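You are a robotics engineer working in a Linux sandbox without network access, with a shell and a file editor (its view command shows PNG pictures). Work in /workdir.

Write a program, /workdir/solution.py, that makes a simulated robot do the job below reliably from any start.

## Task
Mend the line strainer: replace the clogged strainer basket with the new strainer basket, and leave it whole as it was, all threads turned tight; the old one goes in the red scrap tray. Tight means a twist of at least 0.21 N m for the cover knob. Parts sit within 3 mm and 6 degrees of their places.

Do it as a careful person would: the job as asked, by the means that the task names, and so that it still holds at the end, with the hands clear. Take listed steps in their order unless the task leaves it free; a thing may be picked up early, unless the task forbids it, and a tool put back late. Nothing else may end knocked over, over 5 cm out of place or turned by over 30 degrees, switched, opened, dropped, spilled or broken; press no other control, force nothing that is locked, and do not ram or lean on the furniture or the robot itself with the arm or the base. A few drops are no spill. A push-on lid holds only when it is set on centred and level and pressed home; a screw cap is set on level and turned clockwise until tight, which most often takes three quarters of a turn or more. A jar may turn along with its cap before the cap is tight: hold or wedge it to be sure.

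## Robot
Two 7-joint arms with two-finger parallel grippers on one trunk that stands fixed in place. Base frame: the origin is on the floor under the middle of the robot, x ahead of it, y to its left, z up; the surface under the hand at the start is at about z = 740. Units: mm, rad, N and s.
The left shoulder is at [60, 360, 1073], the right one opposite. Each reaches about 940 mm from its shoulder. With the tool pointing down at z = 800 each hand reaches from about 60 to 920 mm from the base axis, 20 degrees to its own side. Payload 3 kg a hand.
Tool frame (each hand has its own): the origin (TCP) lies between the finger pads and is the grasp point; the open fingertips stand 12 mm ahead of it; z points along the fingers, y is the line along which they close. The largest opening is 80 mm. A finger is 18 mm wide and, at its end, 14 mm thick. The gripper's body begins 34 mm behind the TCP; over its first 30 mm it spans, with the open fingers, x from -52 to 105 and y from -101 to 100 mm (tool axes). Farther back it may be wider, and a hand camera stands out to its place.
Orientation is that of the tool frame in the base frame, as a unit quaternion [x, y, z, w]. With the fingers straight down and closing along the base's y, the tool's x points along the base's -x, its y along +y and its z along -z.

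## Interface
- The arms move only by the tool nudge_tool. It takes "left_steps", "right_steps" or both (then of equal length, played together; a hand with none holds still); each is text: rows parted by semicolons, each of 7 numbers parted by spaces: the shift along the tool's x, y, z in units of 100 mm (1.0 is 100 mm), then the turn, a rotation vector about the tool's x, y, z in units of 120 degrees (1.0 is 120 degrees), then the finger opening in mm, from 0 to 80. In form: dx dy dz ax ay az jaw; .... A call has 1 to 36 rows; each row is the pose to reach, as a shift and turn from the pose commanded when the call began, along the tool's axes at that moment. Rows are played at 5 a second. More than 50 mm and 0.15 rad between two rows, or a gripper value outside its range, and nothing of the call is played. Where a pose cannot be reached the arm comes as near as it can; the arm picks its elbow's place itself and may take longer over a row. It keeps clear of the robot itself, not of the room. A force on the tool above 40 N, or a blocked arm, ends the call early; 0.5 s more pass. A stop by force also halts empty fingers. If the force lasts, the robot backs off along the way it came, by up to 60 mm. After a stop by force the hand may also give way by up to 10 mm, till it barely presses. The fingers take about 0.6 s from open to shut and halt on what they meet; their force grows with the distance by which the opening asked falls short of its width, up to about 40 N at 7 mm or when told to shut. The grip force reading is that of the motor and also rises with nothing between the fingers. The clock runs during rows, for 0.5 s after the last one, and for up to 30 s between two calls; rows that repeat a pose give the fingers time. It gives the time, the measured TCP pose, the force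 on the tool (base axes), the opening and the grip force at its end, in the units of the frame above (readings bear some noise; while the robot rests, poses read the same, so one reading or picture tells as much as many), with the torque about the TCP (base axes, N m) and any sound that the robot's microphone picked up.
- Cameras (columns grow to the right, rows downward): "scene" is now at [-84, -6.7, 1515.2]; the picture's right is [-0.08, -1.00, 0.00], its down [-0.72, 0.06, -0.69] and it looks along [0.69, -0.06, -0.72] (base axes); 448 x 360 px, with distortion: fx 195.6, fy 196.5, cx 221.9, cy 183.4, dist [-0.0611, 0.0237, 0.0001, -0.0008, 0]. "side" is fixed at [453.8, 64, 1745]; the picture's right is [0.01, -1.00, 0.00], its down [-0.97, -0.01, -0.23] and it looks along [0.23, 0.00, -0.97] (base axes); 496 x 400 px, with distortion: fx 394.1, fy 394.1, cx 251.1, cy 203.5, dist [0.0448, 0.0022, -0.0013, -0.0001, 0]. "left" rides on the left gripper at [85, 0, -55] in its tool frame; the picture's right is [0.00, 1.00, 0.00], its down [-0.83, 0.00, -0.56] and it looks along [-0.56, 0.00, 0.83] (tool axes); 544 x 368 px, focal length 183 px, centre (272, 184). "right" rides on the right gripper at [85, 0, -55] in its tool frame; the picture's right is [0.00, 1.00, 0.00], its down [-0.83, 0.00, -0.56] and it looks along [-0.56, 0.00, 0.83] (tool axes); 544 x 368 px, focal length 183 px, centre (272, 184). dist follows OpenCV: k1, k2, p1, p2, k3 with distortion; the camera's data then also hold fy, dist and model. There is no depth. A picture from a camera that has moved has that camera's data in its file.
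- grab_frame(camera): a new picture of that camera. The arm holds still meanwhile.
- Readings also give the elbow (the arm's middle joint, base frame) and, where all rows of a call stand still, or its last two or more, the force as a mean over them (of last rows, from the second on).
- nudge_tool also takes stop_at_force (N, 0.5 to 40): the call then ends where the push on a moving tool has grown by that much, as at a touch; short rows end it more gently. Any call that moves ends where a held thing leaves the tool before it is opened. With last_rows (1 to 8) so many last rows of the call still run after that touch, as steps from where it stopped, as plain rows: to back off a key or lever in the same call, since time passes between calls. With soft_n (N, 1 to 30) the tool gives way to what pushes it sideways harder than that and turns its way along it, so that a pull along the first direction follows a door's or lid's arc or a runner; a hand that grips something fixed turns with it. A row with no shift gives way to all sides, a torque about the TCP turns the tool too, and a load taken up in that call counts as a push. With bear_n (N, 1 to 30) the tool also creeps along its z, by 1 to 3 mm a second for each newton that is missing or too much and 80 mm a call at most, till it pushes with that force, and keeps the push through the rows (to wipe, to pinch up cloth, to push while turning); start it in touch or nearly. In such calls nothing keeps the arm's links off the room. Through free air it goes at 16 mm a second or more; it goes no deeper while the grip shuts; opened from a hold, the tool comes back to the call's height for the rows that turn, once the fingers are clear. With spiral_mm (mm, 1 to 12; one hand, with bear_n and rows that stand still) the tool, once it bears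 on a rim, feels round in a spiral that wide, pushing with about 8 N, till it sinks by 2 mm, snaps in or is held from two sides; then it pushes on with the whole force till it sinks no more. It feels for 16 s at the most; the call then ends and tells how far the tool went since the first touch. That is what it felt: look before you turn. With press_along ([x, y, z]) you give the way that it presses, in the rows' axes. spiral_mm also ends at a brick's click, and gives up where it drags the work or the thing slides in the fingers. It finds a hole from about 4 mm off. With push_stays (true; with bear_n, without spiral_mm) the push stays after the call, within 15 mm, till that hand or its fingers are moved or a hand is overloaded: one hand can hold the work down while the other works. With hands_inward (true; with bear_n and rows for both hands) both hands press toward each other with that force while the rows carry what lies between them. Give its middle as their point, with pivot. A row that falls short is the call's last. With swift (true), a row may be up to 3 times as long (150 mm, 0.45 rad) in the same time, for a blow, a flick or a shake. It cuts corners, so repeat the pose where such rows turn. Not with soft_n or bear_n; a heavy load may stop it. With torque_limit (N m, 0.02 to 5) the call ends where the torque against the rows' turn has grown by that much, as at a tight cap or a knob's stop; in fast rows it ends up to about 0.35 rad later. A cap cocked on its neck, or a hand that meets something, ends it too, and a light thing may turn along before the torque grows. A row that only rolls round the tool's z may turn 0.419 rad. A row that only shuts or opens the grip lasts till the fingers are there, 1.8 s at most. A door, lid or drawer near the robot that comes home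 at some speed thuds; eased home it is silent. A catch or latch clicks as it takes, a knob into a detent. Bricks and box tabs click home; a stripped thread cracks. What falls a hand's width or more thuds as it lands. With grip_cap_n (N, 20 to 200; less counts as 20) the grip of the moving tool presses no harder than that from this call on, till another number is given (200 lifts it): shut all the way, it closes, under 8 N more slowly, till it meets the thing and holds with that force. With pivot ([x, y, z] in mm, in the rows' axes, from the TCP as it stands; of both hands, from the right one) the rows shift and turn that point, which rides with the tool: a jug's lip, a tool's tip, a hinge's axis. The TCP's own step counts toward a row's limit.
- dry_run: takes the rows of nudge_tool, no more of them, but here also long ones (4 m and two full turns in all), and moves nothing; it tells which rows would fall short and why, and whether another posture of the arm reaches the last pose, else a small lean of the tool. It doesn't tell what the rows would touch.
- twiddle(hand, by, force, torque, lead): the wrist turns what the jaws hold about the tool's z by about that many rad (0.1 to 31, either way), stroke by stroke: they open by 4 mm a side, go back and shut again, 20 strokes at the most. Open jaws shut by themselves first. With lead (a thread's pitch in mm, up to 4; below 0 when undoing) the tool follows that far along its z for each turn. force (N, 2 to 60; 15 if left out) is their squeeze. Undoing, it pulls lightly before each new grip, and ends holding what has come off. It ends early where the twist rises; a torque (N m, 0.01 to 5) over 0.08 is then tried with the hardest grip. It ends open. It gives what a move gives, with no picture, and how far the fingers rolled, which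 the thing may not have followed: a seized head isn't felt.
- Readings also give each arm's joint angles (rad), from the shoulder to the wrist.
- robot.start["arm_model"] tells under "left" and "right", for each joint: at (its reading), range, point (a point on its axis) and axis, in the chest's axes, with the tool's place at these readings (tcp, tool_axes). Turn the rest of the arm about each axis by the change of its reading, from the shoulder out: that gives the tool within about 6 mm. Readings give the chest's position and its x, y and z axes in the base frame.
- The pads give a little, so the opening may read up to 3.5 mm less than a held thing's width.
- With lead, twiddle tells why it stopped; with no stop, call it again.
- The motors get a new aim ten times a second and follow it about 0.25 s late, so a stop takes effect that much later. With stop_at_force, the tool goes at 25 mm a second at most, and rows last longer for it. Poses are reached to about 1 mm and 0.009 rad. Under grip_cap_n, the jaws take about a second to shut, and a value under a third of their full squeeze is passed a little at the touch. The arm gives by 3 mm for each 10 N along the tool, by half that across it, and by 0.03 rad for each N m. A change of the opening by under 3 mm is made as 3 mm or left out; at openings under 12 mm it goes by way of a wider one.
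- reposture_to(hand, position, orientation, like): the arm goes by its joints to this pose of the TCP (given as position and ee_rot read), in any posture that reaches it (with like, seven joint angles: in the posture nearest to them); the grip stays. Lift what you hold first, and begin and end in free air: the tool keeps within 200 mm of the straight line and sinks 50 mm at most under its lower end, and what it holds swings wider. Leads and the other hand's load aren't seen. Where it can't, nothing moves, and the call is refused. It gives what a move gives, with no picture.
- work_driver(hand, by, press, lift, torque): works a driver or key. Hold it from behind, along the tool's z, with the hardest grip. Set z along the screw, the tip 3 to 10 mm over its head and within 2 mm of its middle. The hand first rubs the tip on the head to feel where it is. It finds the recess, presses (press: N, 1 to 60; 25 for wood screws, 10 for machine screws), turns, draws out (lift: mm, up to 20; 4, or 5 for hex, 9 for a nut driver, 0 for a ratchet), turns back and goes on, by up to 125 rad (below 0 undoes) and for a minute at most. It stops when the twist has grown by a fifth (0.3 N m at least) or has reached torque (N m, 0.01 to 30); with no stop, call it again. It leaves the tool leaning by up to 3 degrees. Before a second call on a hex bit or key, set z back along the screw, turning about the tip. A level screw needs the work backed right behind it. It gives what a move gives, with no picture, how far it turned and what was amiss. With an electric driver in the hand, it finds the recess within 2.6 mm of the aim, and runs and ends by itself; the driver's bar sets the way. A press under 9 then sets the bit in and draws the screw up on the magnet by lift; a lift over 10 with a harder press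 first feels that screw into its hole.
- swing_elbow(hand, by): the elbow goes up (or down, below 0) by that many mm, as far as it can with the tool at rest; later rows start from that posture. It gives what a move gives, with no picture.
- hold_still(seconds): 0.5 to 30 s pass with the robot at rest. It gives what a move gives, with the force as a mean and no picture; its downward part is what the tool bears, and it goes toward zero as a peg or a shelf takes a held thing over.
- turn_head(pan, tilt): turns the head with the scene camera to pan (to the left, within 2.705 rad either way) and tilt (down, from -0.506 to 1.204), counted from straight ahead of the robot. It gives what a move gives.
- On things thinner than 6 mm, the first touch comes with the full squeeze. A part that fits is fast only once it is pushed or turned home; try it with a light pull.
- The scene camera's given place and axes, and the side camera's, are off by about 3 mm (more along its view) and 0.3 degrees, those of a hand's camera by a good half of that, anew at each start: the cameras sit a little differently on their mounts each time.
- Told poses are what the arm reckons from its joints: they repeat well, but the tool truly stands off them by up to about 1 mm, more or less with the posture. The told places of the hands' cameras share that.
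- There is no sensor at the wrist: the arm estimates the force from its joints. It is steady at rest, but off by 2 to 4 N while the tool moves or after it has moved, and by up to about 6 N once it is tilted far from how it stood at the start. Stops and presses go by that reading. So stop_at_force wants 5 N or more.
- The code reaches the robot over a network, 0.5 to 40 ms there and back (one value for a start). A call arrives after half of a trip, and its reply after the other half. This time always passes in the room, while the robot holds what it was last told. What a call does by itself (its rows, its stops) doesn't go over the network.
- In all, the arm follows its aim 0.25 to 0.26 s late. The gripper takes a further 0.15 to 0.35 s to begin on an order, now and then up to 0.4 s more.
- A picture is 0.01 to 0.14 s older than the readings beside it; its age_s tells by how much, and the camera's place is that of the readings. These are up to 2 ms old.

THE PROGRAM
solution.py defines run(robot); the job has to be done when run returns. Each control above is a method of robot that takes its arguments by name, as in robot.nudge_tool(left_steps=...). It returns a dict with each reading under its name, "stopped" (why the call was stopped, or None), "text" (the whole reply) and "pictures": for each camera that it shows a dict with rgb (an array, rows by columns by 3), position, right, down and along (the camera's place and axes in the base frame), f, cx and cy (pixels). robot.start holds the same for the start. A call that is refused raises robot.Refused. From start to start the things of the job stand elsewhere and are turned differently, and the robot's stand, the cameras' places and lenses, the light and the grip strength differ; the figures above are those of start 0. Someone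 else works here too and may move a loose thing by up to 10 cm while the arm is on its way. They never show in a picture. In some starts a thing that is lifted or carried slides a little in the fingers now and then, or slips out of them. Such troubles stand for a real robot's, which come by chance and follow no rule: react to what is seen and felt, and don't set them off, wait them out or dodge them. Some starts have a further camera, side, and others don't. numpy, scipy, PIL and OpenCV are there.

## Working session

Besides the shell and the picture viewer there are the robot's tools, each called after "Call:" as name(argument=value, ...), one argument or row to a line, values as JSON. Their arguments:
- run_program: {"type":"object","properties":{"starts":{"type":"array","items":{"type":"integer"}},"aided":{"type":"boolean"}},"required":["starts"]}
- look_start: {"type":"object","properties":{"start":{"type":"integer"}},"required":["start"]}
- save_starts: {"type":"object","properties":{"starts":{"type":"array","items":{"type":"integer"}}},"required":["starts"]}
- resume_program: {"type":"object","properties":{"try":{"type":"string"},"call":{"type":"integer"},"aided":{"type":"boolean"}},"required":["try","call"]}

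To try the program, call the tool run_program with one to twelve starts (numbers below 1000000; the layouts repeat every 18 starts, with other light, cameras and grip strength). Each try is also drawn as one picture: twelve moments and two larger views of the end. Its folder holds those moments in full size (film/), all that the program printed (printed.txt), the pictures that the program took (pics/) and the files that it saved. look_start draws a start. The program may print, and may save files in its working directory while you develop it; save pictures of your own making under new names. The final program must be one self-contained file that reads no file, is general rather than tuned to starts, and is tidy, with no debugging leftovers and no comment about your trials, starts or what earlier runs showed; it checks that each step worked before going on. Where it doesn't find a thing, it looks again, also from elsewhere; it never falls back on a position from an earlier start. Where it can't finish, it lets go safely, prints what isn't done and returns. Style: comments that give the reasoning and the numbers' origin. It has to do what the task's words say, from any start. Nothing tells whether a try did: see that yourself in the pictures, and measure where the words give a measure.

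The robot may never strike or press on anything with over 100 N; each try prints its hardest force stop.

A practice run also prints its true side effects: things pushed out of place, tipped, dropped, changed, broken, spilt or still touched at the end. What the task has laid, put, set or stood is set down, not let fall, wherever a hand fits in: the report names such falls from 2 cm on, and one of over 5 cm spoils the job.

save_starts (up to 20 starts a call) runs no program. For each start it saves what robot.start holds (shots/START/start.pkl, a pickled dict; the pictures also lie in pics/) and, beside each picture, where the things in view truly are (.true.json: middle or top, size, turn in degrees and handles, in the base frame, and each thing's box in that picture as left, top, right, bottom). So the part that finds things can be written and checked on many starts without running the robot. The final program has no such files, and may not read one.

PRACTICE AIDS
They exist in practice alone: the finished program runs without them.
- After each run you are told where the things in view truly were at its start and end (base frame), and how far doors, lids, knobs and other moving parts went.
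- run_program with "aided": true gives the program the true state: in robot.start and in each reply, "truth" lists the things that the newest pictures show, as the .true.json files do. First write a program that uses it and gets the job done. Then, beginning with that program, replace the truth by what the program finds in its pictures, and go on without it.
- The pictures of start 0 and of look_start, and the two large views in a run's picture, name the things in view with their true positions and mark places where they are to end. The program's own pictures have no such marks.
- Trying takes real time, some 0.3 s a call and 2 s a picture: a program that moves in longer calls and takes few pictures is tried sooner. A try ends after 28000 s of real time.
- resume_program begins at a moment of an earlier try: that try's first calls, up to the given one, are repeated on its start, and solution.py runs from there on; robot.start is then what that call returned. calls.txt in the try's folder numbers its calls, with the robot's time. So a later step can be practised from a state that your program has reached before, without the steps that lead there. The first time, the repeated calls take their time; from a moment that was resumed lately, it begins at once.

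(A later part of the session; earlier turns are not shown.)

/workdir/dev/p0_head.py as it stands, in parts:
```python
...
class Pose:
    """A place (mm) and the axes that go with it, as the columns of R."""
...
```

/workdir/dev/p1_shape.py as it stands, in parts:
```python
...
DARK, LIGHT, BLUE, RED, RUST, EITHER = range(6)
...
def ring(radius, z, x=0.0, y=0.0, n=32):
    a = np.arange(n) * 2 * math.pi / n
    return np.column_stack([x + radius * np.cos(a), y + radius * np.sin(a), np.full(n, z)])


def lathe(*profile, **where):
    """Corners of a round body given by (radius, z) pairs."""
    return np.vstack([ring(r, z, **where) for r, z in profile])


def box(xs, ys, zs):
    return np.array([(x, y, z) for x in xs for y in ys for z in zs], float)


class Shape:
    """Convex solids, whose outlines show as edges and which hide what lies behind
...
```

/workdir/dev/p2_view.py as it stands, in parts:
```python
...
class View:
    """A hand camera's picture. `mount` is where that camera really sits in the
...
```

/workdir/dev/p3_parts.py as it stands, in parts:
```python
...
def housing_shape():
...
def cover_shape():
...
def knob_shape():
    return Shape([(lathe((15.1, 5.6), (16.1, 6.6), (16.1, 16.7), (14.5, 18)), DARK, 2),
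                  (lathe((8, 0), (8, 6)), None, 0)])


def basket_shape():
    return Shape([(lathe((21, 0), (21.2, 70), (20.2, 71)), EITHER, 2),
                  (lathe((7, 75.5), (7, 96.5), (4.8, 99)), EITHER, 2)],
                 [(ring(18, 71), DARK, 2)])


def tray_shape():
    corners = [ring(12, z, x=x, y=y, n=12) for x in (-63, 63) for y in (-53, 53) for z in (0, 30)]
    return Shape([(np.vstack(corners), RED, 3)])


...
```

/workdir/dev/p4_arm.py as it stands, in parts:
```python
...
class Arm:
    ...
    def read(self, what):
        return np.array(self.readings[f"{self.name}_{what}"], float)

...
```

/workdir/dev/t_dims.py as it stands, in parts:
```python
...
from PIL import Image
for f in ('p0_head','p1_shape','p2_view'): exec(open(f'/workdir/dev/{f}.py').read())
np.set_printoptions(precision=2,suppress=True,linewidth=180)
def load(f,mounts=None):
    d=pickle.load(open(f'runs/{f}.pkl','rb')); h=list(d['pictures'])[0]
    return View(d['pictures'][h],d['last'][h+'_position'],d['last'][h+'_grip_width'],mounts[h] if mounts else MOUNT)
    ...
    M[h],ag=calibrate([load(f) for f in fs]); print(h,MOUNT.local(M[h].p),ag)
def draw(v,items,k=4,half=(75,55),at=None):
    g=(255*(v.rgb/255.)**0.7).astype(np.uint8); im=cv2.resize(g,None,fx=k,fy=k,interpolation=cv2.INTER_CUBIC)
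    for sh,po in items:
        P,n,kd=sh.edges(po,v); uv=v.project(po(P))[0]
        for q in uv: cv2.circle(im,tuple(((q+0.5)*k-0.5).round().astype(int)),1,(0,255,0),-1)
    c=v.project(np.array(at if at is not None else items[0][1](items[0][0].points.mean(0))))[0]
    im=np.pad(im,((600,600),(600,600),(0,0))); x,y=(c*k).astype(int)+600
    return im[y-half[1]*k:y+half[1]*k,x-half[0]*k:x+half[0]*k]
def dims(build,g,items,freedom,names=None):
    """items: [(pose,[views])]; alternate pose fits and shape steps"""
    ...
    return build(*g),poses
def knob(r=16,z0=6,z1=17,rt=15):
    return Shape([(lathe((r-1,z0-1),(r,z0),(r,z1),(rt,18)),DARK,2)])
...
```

Call:
resume_program(
  try="014_start9",
  call=142,
  aided=true,
)

```text
start 9: the program ran to its end; ended at 398 s after 95 calls; force stops 0; side effects: none; picture: runs/016_start9/film.png
truly, at the start (base frame, mm): new strainer basket middle [579.0, 140.0, 789.0], turned 78.0 degrees; strainer cover middle [720.0, 50.0, 853.0], turned -90.0 degrees; cover knob middle [720.0, 108.0, 852.0], turned -90.0 degrees; cover knob middle [720.0, -8.0, 852.0], turned -90.0 degrees; red scrap tray top [717.0, -183.0, 744.0], turned -96.0 degrees; red scrap tray middle [717.0, -183.0, 755.0], turned -96.0 degrees; strainer housing middle [720.0, 50.0, 799.0], turned -90.0 degrees; leaflet middle [945.0, 192.0, 873.0], turned -78.0 degrees
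truly, at the end (base frame, mm): new strainer basket middle [579.0, 140.0, 789.0], turned 78.0 degrees; strainer cover middle [651.0, 331.0, 757.0], turned -91.0 degrees; cover knob middle [470.0, 330.0, 749.0], turned 143.0 degrees; cover knob middle [562.0, 332.0, 749.0], turned 156.0 degrees; clogged strainer basket middle [720.0, 50.0, 811.0], turned -90.0 degrees; red scrap tray top [717.0, -183.0, 744.0], turned -96.0 degrees; strainer housing middle [720.0, 50.0, 799.0], turned -90.0 degrees; red scrap tray middle [717.0, -183.0, 755.0], turned -96.0 degrees; leaflet middle [945.0, 192.0, 873.0], turned -78.0 degrees
roll 0 lean 35 True height 15.2 tilt 34.9 box says 32.4 [-0.   1.  -0.   1.5  0.1 -0.1 -0.1] [ 375.1 -371.  1159.1]
roll 0 lean 40 True height 23.0 tilt 39.6 box says 41.4 [-0.   1.1  0.   1.5  0.1 -0.2 -0.1] [ 376.  -374.  1155.1]
roll 0 lean 45 True height 31.9 tilt 44.5 box says 50.2 [-0.1  1.1  0.   1.5  0.1 -0.3 -0.1] [ 376.9 -377.  1150.9]
roll 0 lean 50 True height 40.5 tilt 49.4 box says 58.6 [-0.1  1.1  0.   1.5  0.1 -0.4 -0.1] [ 377.9 -377.1 1143.9]
roll 3 lean 35 True height 15.2 tilt 35.2 box says 16.0 [-0.4  1.1  0.3  1.4 -1.2  0.1 -2.2] [ 365.1 -452.9 1143. ]
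roll 3 lean 40 True height 15.0 tilt 40.2 box says 16.0 [-0.2  1.1  0.1  1.3 -1.4 -0.  -1.9] [ 373.2 -429.  1137. ]
roll 3 lean 45 True height 14.7 tilt 45.1 box says 16.0 [-0.1  1.2 -0.1  1.1 -1.9 -0.1 -1.3] [ 379.  -412.1 1117.1]
roll 3 lean 50 True height 14.3 tilt 50.2 box says 18.0 [-0.4  1.2  0.3  1.1 -2.4  0.1 -1.1] [ 371.8 -447.8 1110. ]
roll 3 lean 55 True height 15.9 tilt 54.7 box says 23.1 [-0.4  1.2  0.5  1.2 -2.6  0.2 -1. ] [ 368.  -462.1 1107.9]
roll 3 lean 60 True height 22.1 tilt 60.1 box says 28.0 [-0.5  1.3  0.6  1.2 -2.8  0.3 -0.9] [ 362.1 -479.  1103. ]
{'stopped': None, 'text': 'right hand would fall short: row 1, 2 (row 1: joint 5 at its end (1 is at the shoulder); short by 0.0 mm and 0.559 rad; no clear posture reaches the last pose from here)', 'right hand would fall short': 'row 1, 2 (row 1: joint 5 at its end (1 is at the shoulder); short by 0.0 mm and 0.559 rad; no clear posture reaches the last pose from here)'}
   take cover knob fit-truth [-0.4  0.5  1.6] yaw 0.00 share 0.89 
   grip cover knob 31.2 41.1 dF [ 0.3 -0.2 -0. ]
   hand gripped cover knob shift [ 0.1  0.6 -0.4] rot [-0.1 -0.7 -0. ] share 0.95 truth-belief (array([ 0.4,  0.5, -1.6]), 0)
   take strainer cover fit-truth [0.2 0.4 1.5] yaw 0.62 share 0.64 
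   grip strainer cover 33.8 40.9 dF [0.1 1.1 0.6]
   hand gripped strainer cover shift [0.4 0.6 0.2] rot [-0.2 -0.8 -0.1] share 0.80 truth-belief (array([-0.2,  0.6, -1.5]), 0)
```

```bash
cd /workdir; cat > vk.py <<'E'
import sys,pickle
from PIL import Image, ImageDraw
import numpy as np
out,cols,k,crop=sys.argv[1],int(sys.argv[2]),float(sys.argv[3]),sys.argv[4]
ims=[]
for f in sys.argv[5:]:
    d=pickle.load(open(f,'rb')); im=Image.fromarray((255*(d['picture']['rgb']/255.)**.7).astype(np.uint8))
    if crop!='-': im=im.crop(tuple(map(int,crop.split(','))))
    im=im.resize((int(im.width*k),int(im.height*k)),Image.LANCZOS)
    ImageDraw.Draw(im).text((2,2),f[-32:],fill=(255,255,0)); ims.append(im)
W,H=max(i.width for i in ims),max(i.height for i in ims)
M=Image.new('RGB',(W*cols,H*((len(ims)+cols-1)//cols)))
for i,im in enumerate(ims): M.paste(im,((i%cols)*W,(i//cols)*H))
M.save(out)
E
python vk.py v/a.png 2 2.4 130,60,430,260 runs/016_start9/*under.pkl
```

```text
(no output)
```

View /workdir/v/a.png

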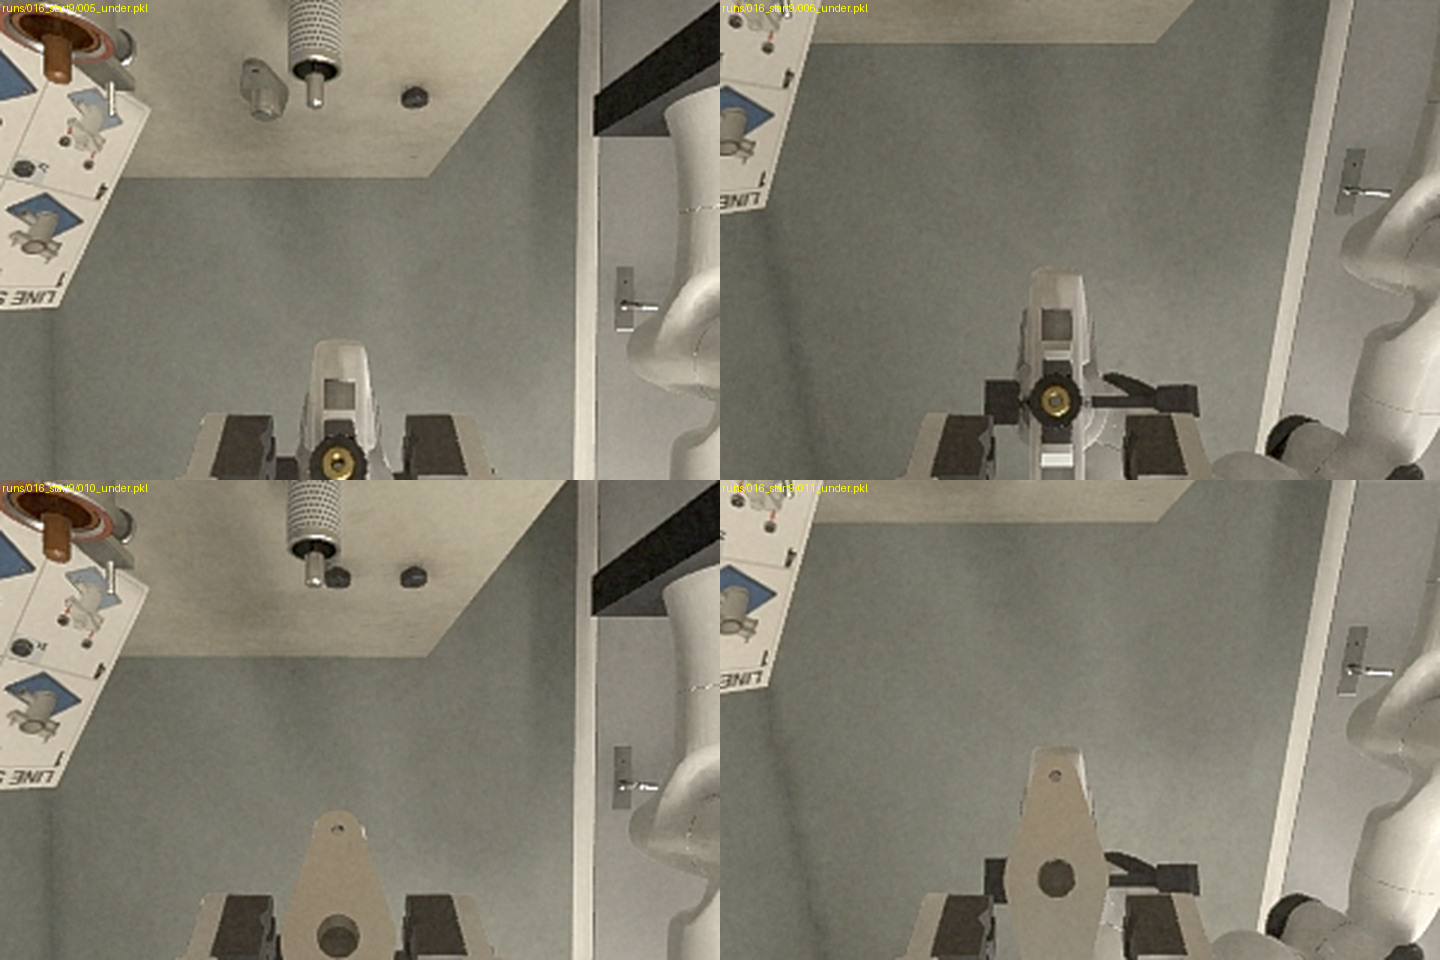

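```bash
cd /workdir
cat > dev/dl.py <<'E'
import pickle,sys,glob,time
from PIL import Image
for f in ('p0_head','p1_shape','p2_view','p3_parts'): exec(open(f'/workdir/dev/{f}.py').read())
np.set_printoptions(precision=2,suppress=True,linewidth=180)
NAMES=['strainer housing','red scrap tray','strainer cover','cover knob','cover knob','clogged strainer basket','new strainer basket']
SH=[housing_shape(),tray_shape(),cover_shape(),knob_shape(),knob_shape(),basket_shape(),basket_shape()]
def load(f,skip=None):
    d=pickle.load(open(f,'rb')); P=[None if p is None else Pose(*p) for p in d['poses']]
    v=View(d['picture'],d['tcp'],d['jaw'],Pose(*d['mount']),[(s,p) for i,(s,p) in enumerate(zip(SH,P)) if p is not None and i!=skip]); v.d=d; v.P=P; v.file=f
    return v
exec('def draw'+open('/workdir/dev/t_dims.py').read().split('def draw')[1].split('def knob')[0])
def pairs(tag):
    for f in sorted(glob.glob(f'/workdir/runs/01[234]_*/*_{tag}b.pkl')):
        n=int(f.split('/')[-1][:3]); yield f.replace('%03d_%sb'%(n,tag),'%03d_%s'%(n-1,tag)),f
def target(f):
    d=pickle.load(open(f,'rb')); return int(np.argmin([np.linalg.norm(p[0][:2]-d['tcp'][:2])+0.3*abs(p[0][2]+SH[i].points[:,2].max()+22-d['tcp'][2]) if i>1 else 1e9 for i,p in enumerate(d['poses'])]))
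E
cat > dev/t4.py <<'E'
exec(open('dev/dl.py').read())
def items(tag,want,n):
    out=[]
    for a,b in pairs(tag):
        i=0 if want==(0,) else target(b)
        if i in want: out.append((a,b,i))
    out=out[::max(1,len(out)//n)][:n]; res=[]
    for a,b,i in out:
        vs=[load(a,i),load(b,i)]; res.append((vs[1].P[i],vs))
    return res
def knob(r=16.1,z0=6.6,z1=16.7,rt=14.5,top=18,rb=15.1): return Shape([(lathe((rb,z0-1),(r,z0),(r,z1),(rt,top)),DARK,2)])
def hull2(a,b,z): return np.vstack([ring(a,z),ring(b,z,x=58,n=20),ring(b,z,x=-58,n=20)])
def cover(a=29.3,b=13.1,t=6.7,rb=16.5,rl=16.9,zl1=31,rt=12.3,top=34,hole=3.4,zh=7,hx=58):
    return Shape([(np.vstack([hull2(a,b,0),hull2(a,b,t)]),EITHER,2),(lathe((rb,t),(rb,27)),EITHER,2),(lathe((rl,27),(rl,zl1),(rt,top)),EITHER,2)],
       [(ring(rt,top),EITHER,2),(ring(hole,zh,x=hx,n=16),DARK,1),(ring(hole,zh,x=-hx,n=16),DARK,1)])
def basket(r=21.2,z1=71,ri=18,rs=7,zs=75.5,zc=96.5,top=99,rb=21):
    return Shape([(lathe((rb,0),(r,z1-1),(r-1,z1)),EITHER,2),(lathe((rs,zs),(rs,zc),(4.8,top)),EITHER,2)],[(ring(ri,z1),DARK,2)])
def housing(px=74,py=54,pz=11,r1=28.1,r0=24.9,zr=96,ax=70,ay=11,az0=82,az1=94.5,rs=3,sx=58):
    return Shape([(box((-px,px),(-py,py),(0,pz)),BLUE,3),(lathe((29,11),(29,94.5)),None,2),(box((-ax,ax),(-ay,ay),(az0,az1)),EITHER,3),(box((-78,78),(-13,13),(20,80)),None,0),
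      (lathe((rs,95),(rs,117.5),x=sx,n=12),EITHER,2),(lathe((rs,95),(rs,117.5),x=-sx,n=12),EITHER,2)],[(ring(r1,zr),RED,2),(ring(r0,zr),BLUE,2)])
import io,contextlib
ims=[]
for b,tag,want,fr in ((knob,'take',(3,4),[1,1,.05,0,0,0]),(cover,'take',(2,),[1,1,.05,0,0,.02]),(basket,'take',(6,),[1,1,.05,0,0,0]),(housing,'put',(0,),[1,1,.05,0,0,.02])):
    it=items(tag,want,10); it=[(Pose(np.r_[p.p[:2],740],p.R),v) for p,v in it]
    o=io.StringIO()
    with contextlib.redirect_stdout(o): sh,po=dims(b,b.__defaults__,it,fr)
    print(o.getvalue().split('[(')[0],len(it))
    ims+=[draw(it[k][1][j],[(sh,po[k])],k=3,half=(75,62)) for k,j in ((1,0),(2,1))]
Image.fromarray(np.vstack([np.hstack(ims[:4]),np.hstack(ims[4:])])).save('v/a.png')
E
time python dev/t4.py
```

```text
{'r': 16.39, 'z0': 7.09, 'z1': 15.72, 'rt': 15.54, 'top': 17.39, 'rb': 15.1} inl 0.96  10
{'a': 29.12, 'b': 12.91, 't': 7.04, 'rb': 16.74, 'rl': 17.32, 'zl1': 29.92, 'rt': 12.95, 'top': 33.9, 'hole': 3.35, 'zh': 6.95, 'hx': 57.8} inl 0.78  10
{'r': 21.08, 'z1': 71.82, 'ri': 17.64, 'rs': 6.99, 'zs': 76.74, 'zc': 96.54, 'top': 99.36, 'rb': 20.98} inl 0.85  10
{'px': 74.0, 'py': 53.8, 'pz': 10.99, 'r1': 27.97, 'r0': 24.7, 'zr': 95.92, 'ax': 70.18, 'ay': 11.2, 'az0': 86.31, 'az1': 94.98, 'rs': 2.75, 'sx': 57.78} inl 0.87  10
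real	0m6.914s
user	0m9.393s
sys	0m0.305s
```

View /workdir/v/a.png

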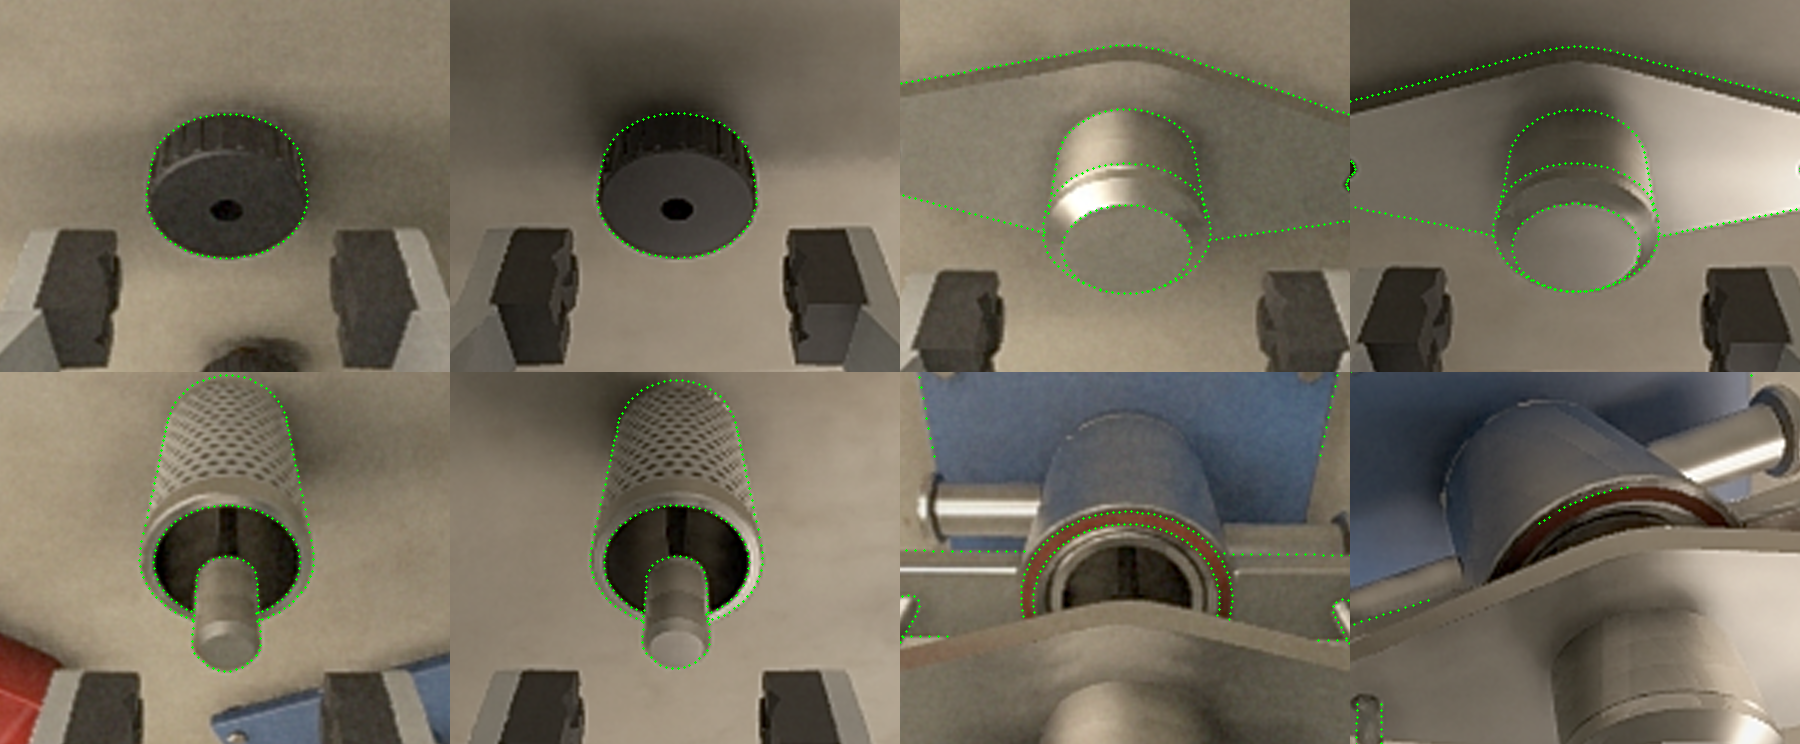

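```bash
cd /workdir && ls && ls dev && cat dev/p0_head.py dev/p1_shape.py
```

```text
dev
lg.sh
mont.py
pics
pk.py
runs
shots
solution.py
start0
up.py
v
vk.py
dl.py
e1.py
geo.py
j1.py
j2.py
p0_head.py
p1_shape.py
p2_view.py
p3_parts.py
p4_arm.py
t1.py
t2.py
t3.py
t4.py
t_dims.py
xlib.py
import math

import cv2
import numpy as np
from scipy.spatial import ConvexHull
from scipy.spatial.transform import Rotation

UP = np.array([0.0, 0.0, 1.0])


def turn(vector):
    """Rotation matrix of a rotation vector."""
    return cv2.Rodrigues(np.array(vector, float))[0]


def wrap(angle, period=2 * math.pi):
    return (angle + period / 2) % period - period / 2


def unit(vector):
    return vector / (np.linalg.norm(vector, axis=-1, keepdims=True) + 1e-9)


class Pose:
    """A place (mm) and the axes that go with it, as the columns of R."""

    def __init__(self, p, R=None):
        self.p = np.array(p, float)
        self.R = np.eye(3) if R is None else np.array(R, float)

    def __call__(self, points):
        return np.asarray(points, float) @ self.R.T + self.p

    def local(self, points):
        return (np.asarray(points, float) - self.p) @ self.R

    def __matmul__(self, other):
        return Pose(self(other.p), self.R @ other.R)

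    def inverse(self):
        return Pose(-self.p @ self.R, self.R.T)

    def moved(self, shift):
        return Pose(self.p + shift, self.R)

    @property
    def yaw(self):
        return math.atan2(self.R[1, 0], self.R[0, 0])

    @property
    def tilt(self):
        return math.acos(np.clip(self.R[2, 2], -1, 1))


def standing(p, yaw=0.0):
    return Pose(p, turn(UP * yaw))


# ---------------------------------------------------------------------------
# Shapes: what the parts look like
# ---------------------------------------------------------------------------

# How an edge shows: weights on the change of (R, G, B) from inside to outside.
# Bare steel mirrors its surroundings, so its edges may go either way (EITHER).
DARK, LIGHT, BLUE, RED, RUST, EITHER = range(6)
EDGE_WEIGHTS = np.array([[1, 1, 1], [-1, -1, -1], [2, 0, -2], [-2, 2, 0],
                         [-1.5, 0, 1.5], [1, 1, 1]], np.float32) / 3


def ring(radius, z, x=0.0, y=0.0, n=32):
    a = np.arange(n) * 2 * math.pi / n
    return np.column_stack([x + radius * np.cos(a), y + radius * np.sin(a), np.full(n, z)])


def lathe(*profile, **where):
    """Corners of a round body given by (radius, z) pairs."""
    return np.vstack([ring(r, z, **where) for r, z in profile])


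def box(xs, ys, zs):
    return np.array([(x, y, z) for x in xs for y in ys for z in zs], float)


class Shape:
    """Convex solids, whose outlines show as edges and which hide what lies behind
    them, and closed marks (rims, holes) on them. Each comes as (points, edge
    kind, pixels between samples); a solid of kind None only hides."""

    def __init__(self, solids, marks=()):
        self.solids, self.marks = list(solids), list(marks)
        self.points = np.vstack([s[0] for s in self.solids])
        self.faces = [np.unique(ConvexHull(s[0]).equations.round(4), axis=0) for s in self.solids]

    def hides(self, eye, points, margin=-0.6):
        """Which points (shape's frame) lie behind the solids, grown by margin."""
        hidden = np.zeros(len(points), bool)
        for faces in self.faces:
            room = margin - faces[:, 3] - faces[:, :3] @ eye
            rate = (points - eye) @ faces[:, :3].T
            at = room / np.where(abs(rate) < 1e-9, 1e-9, rate)
            enter = np.where(rate < 0, at, 0).max(1)
            leave = np.where(rate >= 0, at, 1).min(1)
            hidden |= enter < np.minimum(leave, 1)
        return hidden

    def distance(self, points):
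        """How far the points (shape's frame) lie outside the solids, at least."""
        return np.min([(points @ faces[:, :3].T + faces[:, 3]).max(1) for faces in self.faces], axis=0)

    def edges(self, pose, view):
        """Samples of the visible edges: points (shape's frame), outward
        directions in the picture and edge kinds."""
        points, normals, kinds = [np.zeros((0, 3))], [np.zeros((0, 2))], [np.zeros(0, int)]
        for corners, kind, spacing in self.solids + self.marks:
            if kind is None:
                continue
            uv, depth = view.project(pose(corners))
            if depth.min() < 15:
                continue
            loop = cv2.convexHull(uv.astype(np.float32), returnPoints=False)[:, 0]
            loop = np.r_[loop, loop[0]]
            step = np.diff(uv[loop], axis=0)
            run = np.r_[0, np.cumsum(np.linalg.norm(step, axis=1))]
            count = int(np.clip(run[-1] / spacing, 8, 400))
            at = np.interp((np.arange(count) + 0.5) * run[-1] / count, run, np.arange(len(run)))
            i, part = at.astype(int), (at % 1)[:, None]
            points.append(corners[loop[i]] * (1 - part) + corners[loop[i + 1]] * part)
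            normals.append(unit(step[i] @ [[0, -1], [1, 0]]))
            kinds.append(np.full(count, kind))
        points, normals, kinds = np.vstack(points), np.vstack(normals), np.concatenate(kinds)
        seen = view.shows(pose(points), self) & ~self.hides(pose.local(view.eye.p), points)
        return points[seen], normals[seen], kinds[seen]
```

```bash
cd /workdir && cat dev/p2_view.py dev/p3_parts.py
```

```text
# ---------------------------------------------------------------------------
# Pictures, and fitting shapes to them
# ---------------------------------------------------------------------------

# The hand camera in the tool frame, from the robot's data (axes: right, down, along).
MOUNT = Pose([85, 0, -54.5], [[0, -0.8269, -0.5623], [1, 0, 0], [0, -0.5623, 0.8269]])
CONTRAST = 0.06   # least step of an edge, as a share of the brightness; grain gives about 0.02


def finger_outlines(jaw):
    """The two fingers as convex corner sets in the tool frame: pad, then shank."""
    outlines = []
    for side in (1, -1):
        pad = box((-9, 9), (jaw / 2, jaw / 2 + 14.5), (-6, 11))
        shank = np.vstack([box((-9, 9), (jaw / 2 + 7, jaw / 2 + 16), (-5,)),
                           box((-11, 11), (jaw / 2 + 11, jaw / 2 + 32), (-24,)),
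                           box((-11, 11), (jaw / 2 + 9, jaw / 2 + 34), (-36,))])
        outlines += [pad * [1, side, 1], shank * [1, side, 1]]
    return outlines


class View:
    """A hand camera's picture. `mount` is where that camera really sits in the
    tool frame; `screens` are (shape, pose) pairs of things that hide others."""

    def __init__(self, picture, tcp, jaw, mount, screens=()):
        # The place is the arm's own reading, by which it is also steered; the axes
        # come with the picture, which gives them to more digits.
        u, _, vt = np.linalg.svd(np.column_stack([picture[k] for k in ("right", "down", "along")]))
        self.tool = Pose(tcp, u @ vt @ MOUNT.R.T)
        self.rgb = np.asarray(picture["rgb"], np.float32)
        self.f = picture["f"]
        self.centre = np.array([picture["cx"], picture["cy"]]) - 0.5   # array indices count from pixel middles
        self.jaw, self.screens = jaw, list(screens)
        self.smooth = cv2.GaussianBlur(self.rgb, (0, 0), 0.6)
        self.level = cv2.GaussianBlur(self.rgb.mean(2), (0, 0), 3) + 12
        self._slopes = None
        self.set_mount(mount)

    def set_mount(self, mount):
        self.eye = self.tool @ mount
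        # Pixels where the fingers or the gripper's body stand before the scene.
        self.own = np.zeros(self.rgb.shape[:2], np.uint8)
        for corners in finger_outlines(self.jaw):
            self.paint(self.own, self.tool(corners))
        self.own[int(self.project(self.tool([[20, 0, -36]]))[0][0, 1]):] = 1
        self.own = cv2.dilate(self.own, np.ones((5, 5), np.uint8))
        self.own[:4] = self.own[:, :4] = self.own[:, -4:] = 1

    def project(self, points):
        q = self.eye.local(points)
        return self.f * q[..., :2] / np.maximum(q[..., 2:], 1) + self.centre, q[..., 2]

    def paint(self, mask, corners):
        uv, depth = self.project(corners)
        if depth.min() > 5:
            cv2.fillConvexPoly(mask, cv2.convexHull(uv.round().astype(np.int32)), 1)

    def on_level(self, uv, z):
        """Where the rays through these pixels meet the height z."""
        uv = np.atleast_2d(uv)
        rays = np.column_stack([(uv - self.centre) / self.f, np.ones(len(uv))]) @ self.eye.R.T
        return self.eye.p + rays * ((z - self.eye.p[2]) / np.minimum(rays[:, 2], -1e-3))[:, None]

    def pixels(self, uv):
        """Nearest (rows, columns), kept inside the picture."""
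        h, w = self.own.shape
        return (np.clip(uv[..., 1] + 0.5, 0, h - 1).astype(int),
                np.clip(uv[..., 0] + 0.5, 0, w - 1).astype(int))

    def shows(self, points, of=None):
        """Which points are in plain sight; the shape that they are `of` doesn't hide them."""
        seen = self.own[self.pixels(self.project(points)[0])] == 0
        for shape, pose in self.screens:
            if shape is not of:
                seen &= ~shape.hides(pose.local(self.eye.p), pose.local(points), margin=0.3)
        return seen

    def find_edges(self, uv, normals, kinds, reach):
        """Look along each normal, `reach` pixels either way, for the best edge of
        its kind. Gives its distance (to a fraction of a pixel) and contrast."""
        s = np.arange(-reach - 1.75, reach + 1.76, 0.25)
        line = uv[:, None] + normals[:, None] * s[:, None]
        aside = (normals @ [[0, 0.8], [-0.8, 0]])[:, None]
        colour = sum(cv2.remap(self.smooth, (line + k * aside).astype(np.float32), None, cv2.INTER_LINEAR,
                               borderMode=cv2.BORDER_REPLICATE) for k in (-1, 0, 1)) / 3
        value = np.einsum("nsc,nc->ns", colour, EDGE_WEIGHTS[kinds])
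        step, s = value[:, 8:] - value[:, :-8], s[4:-4]
        step = np.where((kinds == EITHER)[:, None], abs(step), step) / self.level[self.pixels(uv)][:, None]
        # Among edges that are all clear the nearer one wins, not the stronger one.
        peak = (step[:, 3:-3] >= step[:, 2:-4]) & (step[:, 3:-3] >= step[:, 4:-2])
        merit = np.sqrt(np.maximum(step[:, 3:-3], 0)) * peak * np.exp(-0.5 * (s[3:-3] / (0.8 * reach)) ** 2)
        i, rows = merit.argmax(1) + 3, np.arange(len(uv))
        top = np.maximum(step[rows[:, None], i[:, None] + np.arange(-3, 4)] - 0.6 * step[rows, i][:, None], 1e-9)
        return s[i] + 0.25 * top @ np.arange(-3, 4) / top.sum(1), step[rows, i] * (merit.max(1) > 0)

    def edge_support(self, uv, normals, kinds):
        """How well edges of these kinds and directions lie near these pixels, 0 to 1."""
        if self._slopes is None:
            soft = cv2.GaussianBlur(self.rgb, (0, 0), 1.1) @ EDGE_WEIGHTS.T / self.level[..., None]
            self._slopes = [cv2.Sobel(soft, -1, *d) / 8 for d in ((1, 0), (0, 1))]
        at = self.pixels(uv) + (kinds,)
        gx, gy = self._slopes[0][at], self._slopes[1][at]
        across = gx * normals[:, 0] + gy * normals[:, 1]
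        along = gx * normals[:, 1] - gy * normals[:, 0]
        strength = np.where(kinds == EITHER, abs(across), across) - 1.5 * abs(along)
        return np.clip(strength / (0.5 * CONTRAST), 0, 1)


def pad_edges(jaw):
    """Points on the borders of the dark finger pads, directions along those
    borders, and a point inside the pad, in the tool frame. The sizes are measured
    from hand-camera pictures; y counts outward from the pad's face."""
    borders = [((8.5, 2.5, 10.1), (8.5, 7.7, 10.1)), ((8.5, 9.24, 8.6), (8.5, 9.4, -3.6)),
               ((5.5, 8.11, -5.07), (-6.5, 8.11, -5.07)), ((-8.5, 2, -5.07), (-8.5, 6.6, -5.07))]
    points, along, inside = [], [], []
    for side in (1, -1):
        for ends in borders:
            a, b = (np.add(ends, [0, jaw / 2, 0])) * [1, side, 1]
            points.append(np.linspace(a, b, 8))
            along.append(np.tile(b - a, (8, 1)))
            inside.append(np.tile([0, side * (jaw / 2 + 4), 0], (8, 1)))
    return np.vstack(points), np.vstack(along), np.vstack(inside)


def edge_rows(view, points, normals, motions):
    """Pixels that each point moves along its normal, for each of the motions."""
    uv = view.project(points)[0]
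    return np.column_stack([((view.project(points + 1e-3 * m)[0] - uv) * normals).sum(1) / 1e-3 for m in motions])


def robust_step(rows, offsets, weights, scale, prior, pull):
    """Least squares that ignores stray edges (Cauchy weights), with a prior."""
    step = np.zeros(rows.shape[1])
    for widen in (4, 2, 1, 1):
        w = weights / (1 + ((offsets - rows @ step) / (scale * widen)) ** 2) ** 2
        step = np.linalg.solve(rows.T @ (rows * w[:, None]) + np.diag(prior), rows.T @ (w * offsets) + prior * pull)
    return step


def calibrate(views):
    """Where the camera really sits on its hand, from the finger pads in its pictures.
    The pads lie at the grasp point, so the error vanishes just where it matters.
    Gives the mount and the share of the pads' edges that agree with it."""
    spread = np.array([1, 1, 1.8, 0.003, 0.003, 0.003])   # how far the mounts are said to be off (mm, rad)
    total, mount, agree = np.zeros(6), MOUNT, 0.0
    for reach in (8, 6, 4, 2.5, 2, 2):
        rows, offsets, weights = [], [], []
        for view in views:
            view.eye = view.tool @ mount
            points, along, inside = pad_edges(view.jaw)
            uv, ahead, within = (view.project(view.tool(p))[0] for p in (points, points + 1e-3 * along, inside))
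            normals = unit((ahead - uv) @ [[0, -1], [1, 0]])
            normals *= np.sign(((uv - within) * normals).sum(1))[:, None]
            offset, contrast = view.find_edges(uv, normals, np.full(len(uv), DARK), reach)
            points, axes = view.tool(points), view.eye.R.T
            motions = [-a for a in axes] + [-np.cross(a, points - view.eye.p) for a in axes]
            rows.append(edge_rows(view, points, normals, motions))
            offsets.append(offset)
            weights.append(contrast > 4 * CONTRAST)
        rows, offsets, weights = np.vstack(rows), np.concatenate(offsets), np.concatenate(weights)
        total += robust_step(rows, offsets, weights / 0.3 ** 2, reach / 4, 1 / spread ** 2, -total)
        mount = MOUNT @ Pose(total[:3], turn(total[3:]))
        agree = np.mean(weights & (abs(offsets) < 0.6))
    return mount, agree


def fit(shape, pose, views, freedom, reaches=(5, 3, 2, 1.5, 1.5), axes=np.eye(3), pivot=None):
    """Move a shape until its edges lie on those in the views. `freedom` says how far
    it may be from `pose`: three shifts (mm) along and three turns (rad) about `axes`,
    0 where it is known. Gives the pose and the share of its edges that were found."""
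    free = np.flatnonzero(freedom)
    prior, total, share = 1 / np.array(freedom, float)[free] ** 2, np.zeros(6), 0.0
    for reach in reaches:
        centre = pose.p if pivot is None else pivot
        rows, offsets, weights = [], [], []
        for view in views:
            points, normals, kinds = shape.edges(pose, view)
            if len(points):
                points = pose(points)
                offset, contrast = view.find_edges(view.project(points)[0], normals, kinds, reach)
                motions = [axes[:, k] if k < 3 else np.cross(axes[:, k - 3], points - centre) for k in free]
                rows.append(edge_rows(view, points, normals, motions))
                offsets.append(offset)
                weights.append(np.clip(contrast / CONTRAST - 0.5, 0, 2) / 2)
        if sum(map(len, offsets)) < 15:
            return pose, 0.0
        rows, offsets, weights = np.vstack(rows), np.concatenate(offsets), np.concatenate(weights)
        step = np.zeros(6)
        step[free] = robust_step(rows, offsets, weights, reach / 2.5, prior, -total[free])
        total += step
        share = np.mean((weights > 0.25) & (abs(offsets - rows @ step[free]) < 0.9))
        spin = turn(axes @ step[3:])
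        pose = Pose(centre + spin @ (pose.p - centre) + axes @ step[:3], spin @ pose.R)
    return pose, share


# ---------------------------------------------------------------------------
# The parts (mm; measured in hand-camera pictures; z counts from each part's foot)
# ---------------------------------------------------------------------------

TABLE = 740.0        # height of the work surface, from the robot's data
STUD = 58.0          # the studs stand this far either way along the housing's x
STUD_TOP = 118.0
RIM = 96.0           # where the cover lies on the housing
COVER_PLATE = 7.0
BASKET_SEAT = 22.0   # where a basket stands in the housing
THREAD = 6.0         # a knob rises this far before it is free, at 1 mm a turn
TRAY_FLOOR = 4.0


def housing_shape():
    studs = [(lathe((3, 95), (3, STUD_TOP - 0.5), x=x, n=12), EITHER, 2) for x in (STUD, -STUD)]
    return Shape([(box((-74, 74), (-54, 54), (0, 11)), BLUE, 3),
                  (lathe((29, 11), (29, RIM - 1.5)), None, 0),
                  (box((-70, 70), (-11, 11), (82, 94.5)), EITHER, 3),
                  (box((-78, 78), (-13, 13), (20, 80)), None, 0)] + studs,   # the pipes
                 [(ring(28.1, RIM), RED, 2), (ring(24.9, RIM), BLUE, 2)])


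def cover_shape():
    plate = np.vstack([np.vstack([ring(29.3, z), ring(13.1, z, x=STUD, n=20), ring(13.1, z, x=-STUD, n=20)])
                       for z in (0, COVER_PLATE - 0.3)])
    return Shape([(plate, EITHER, 2), (lathe((16.5, 7), (16.5, 27)), EITHER, 2),
                  (lathe((16.9, 27), (16.9, 31), (12.3, 34)), EITHER, 2)],
                 [(ring(12.3, 34), EITHER, 2)]
                 + [(ring(3.4, COVER_PLATE, x=x, n=16), DARK, 1) for x in (STUD, -STUD)])


def knob_shape():
    return Shape([(lathe((15.1, 5.6), (16.1, 6.6), (16.1, 16.7), (14.5, 18)), DARK, 2),
                  (lathe((8, 0), (8, 6)), None, 0)])


def basket_shape():
    return Shape([(lathe((21, 0), (21.2, 70), (20.2, 71)), EITHER, 2),
                  (lathe((7, 75.5), (7, 96.5), (4.8, 99)), EITHER, 2)],
                 [(ring(18, 71), DARK, 2)])


def tray_shape():
    corners = [ring(12, z, x=x, y=y, n=12) for x in (-63, 63) for y in (-53, 53) for z in (0, 30)]
    return Shape([(np.vstack(corners), RED, 3)])


class Part:
    """A thing of the job and what is known of it. `grip` is the height at which it is
    taken, `width` its width there and `jaw` the opening with which the hand comes."""

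    def __init__(self, name, shape, grip=0.0, width=0.0, jaw=0.0):
        self.name, self.shape, self.grip, self.width, self.jaw = name, shape, grip, width, jaw
        self.height = self.shape.points[:, 2].max()
        self.pose = None

    @property
    def top(self):
        return self.pose(self.shape.points)[:, 2].max()
```

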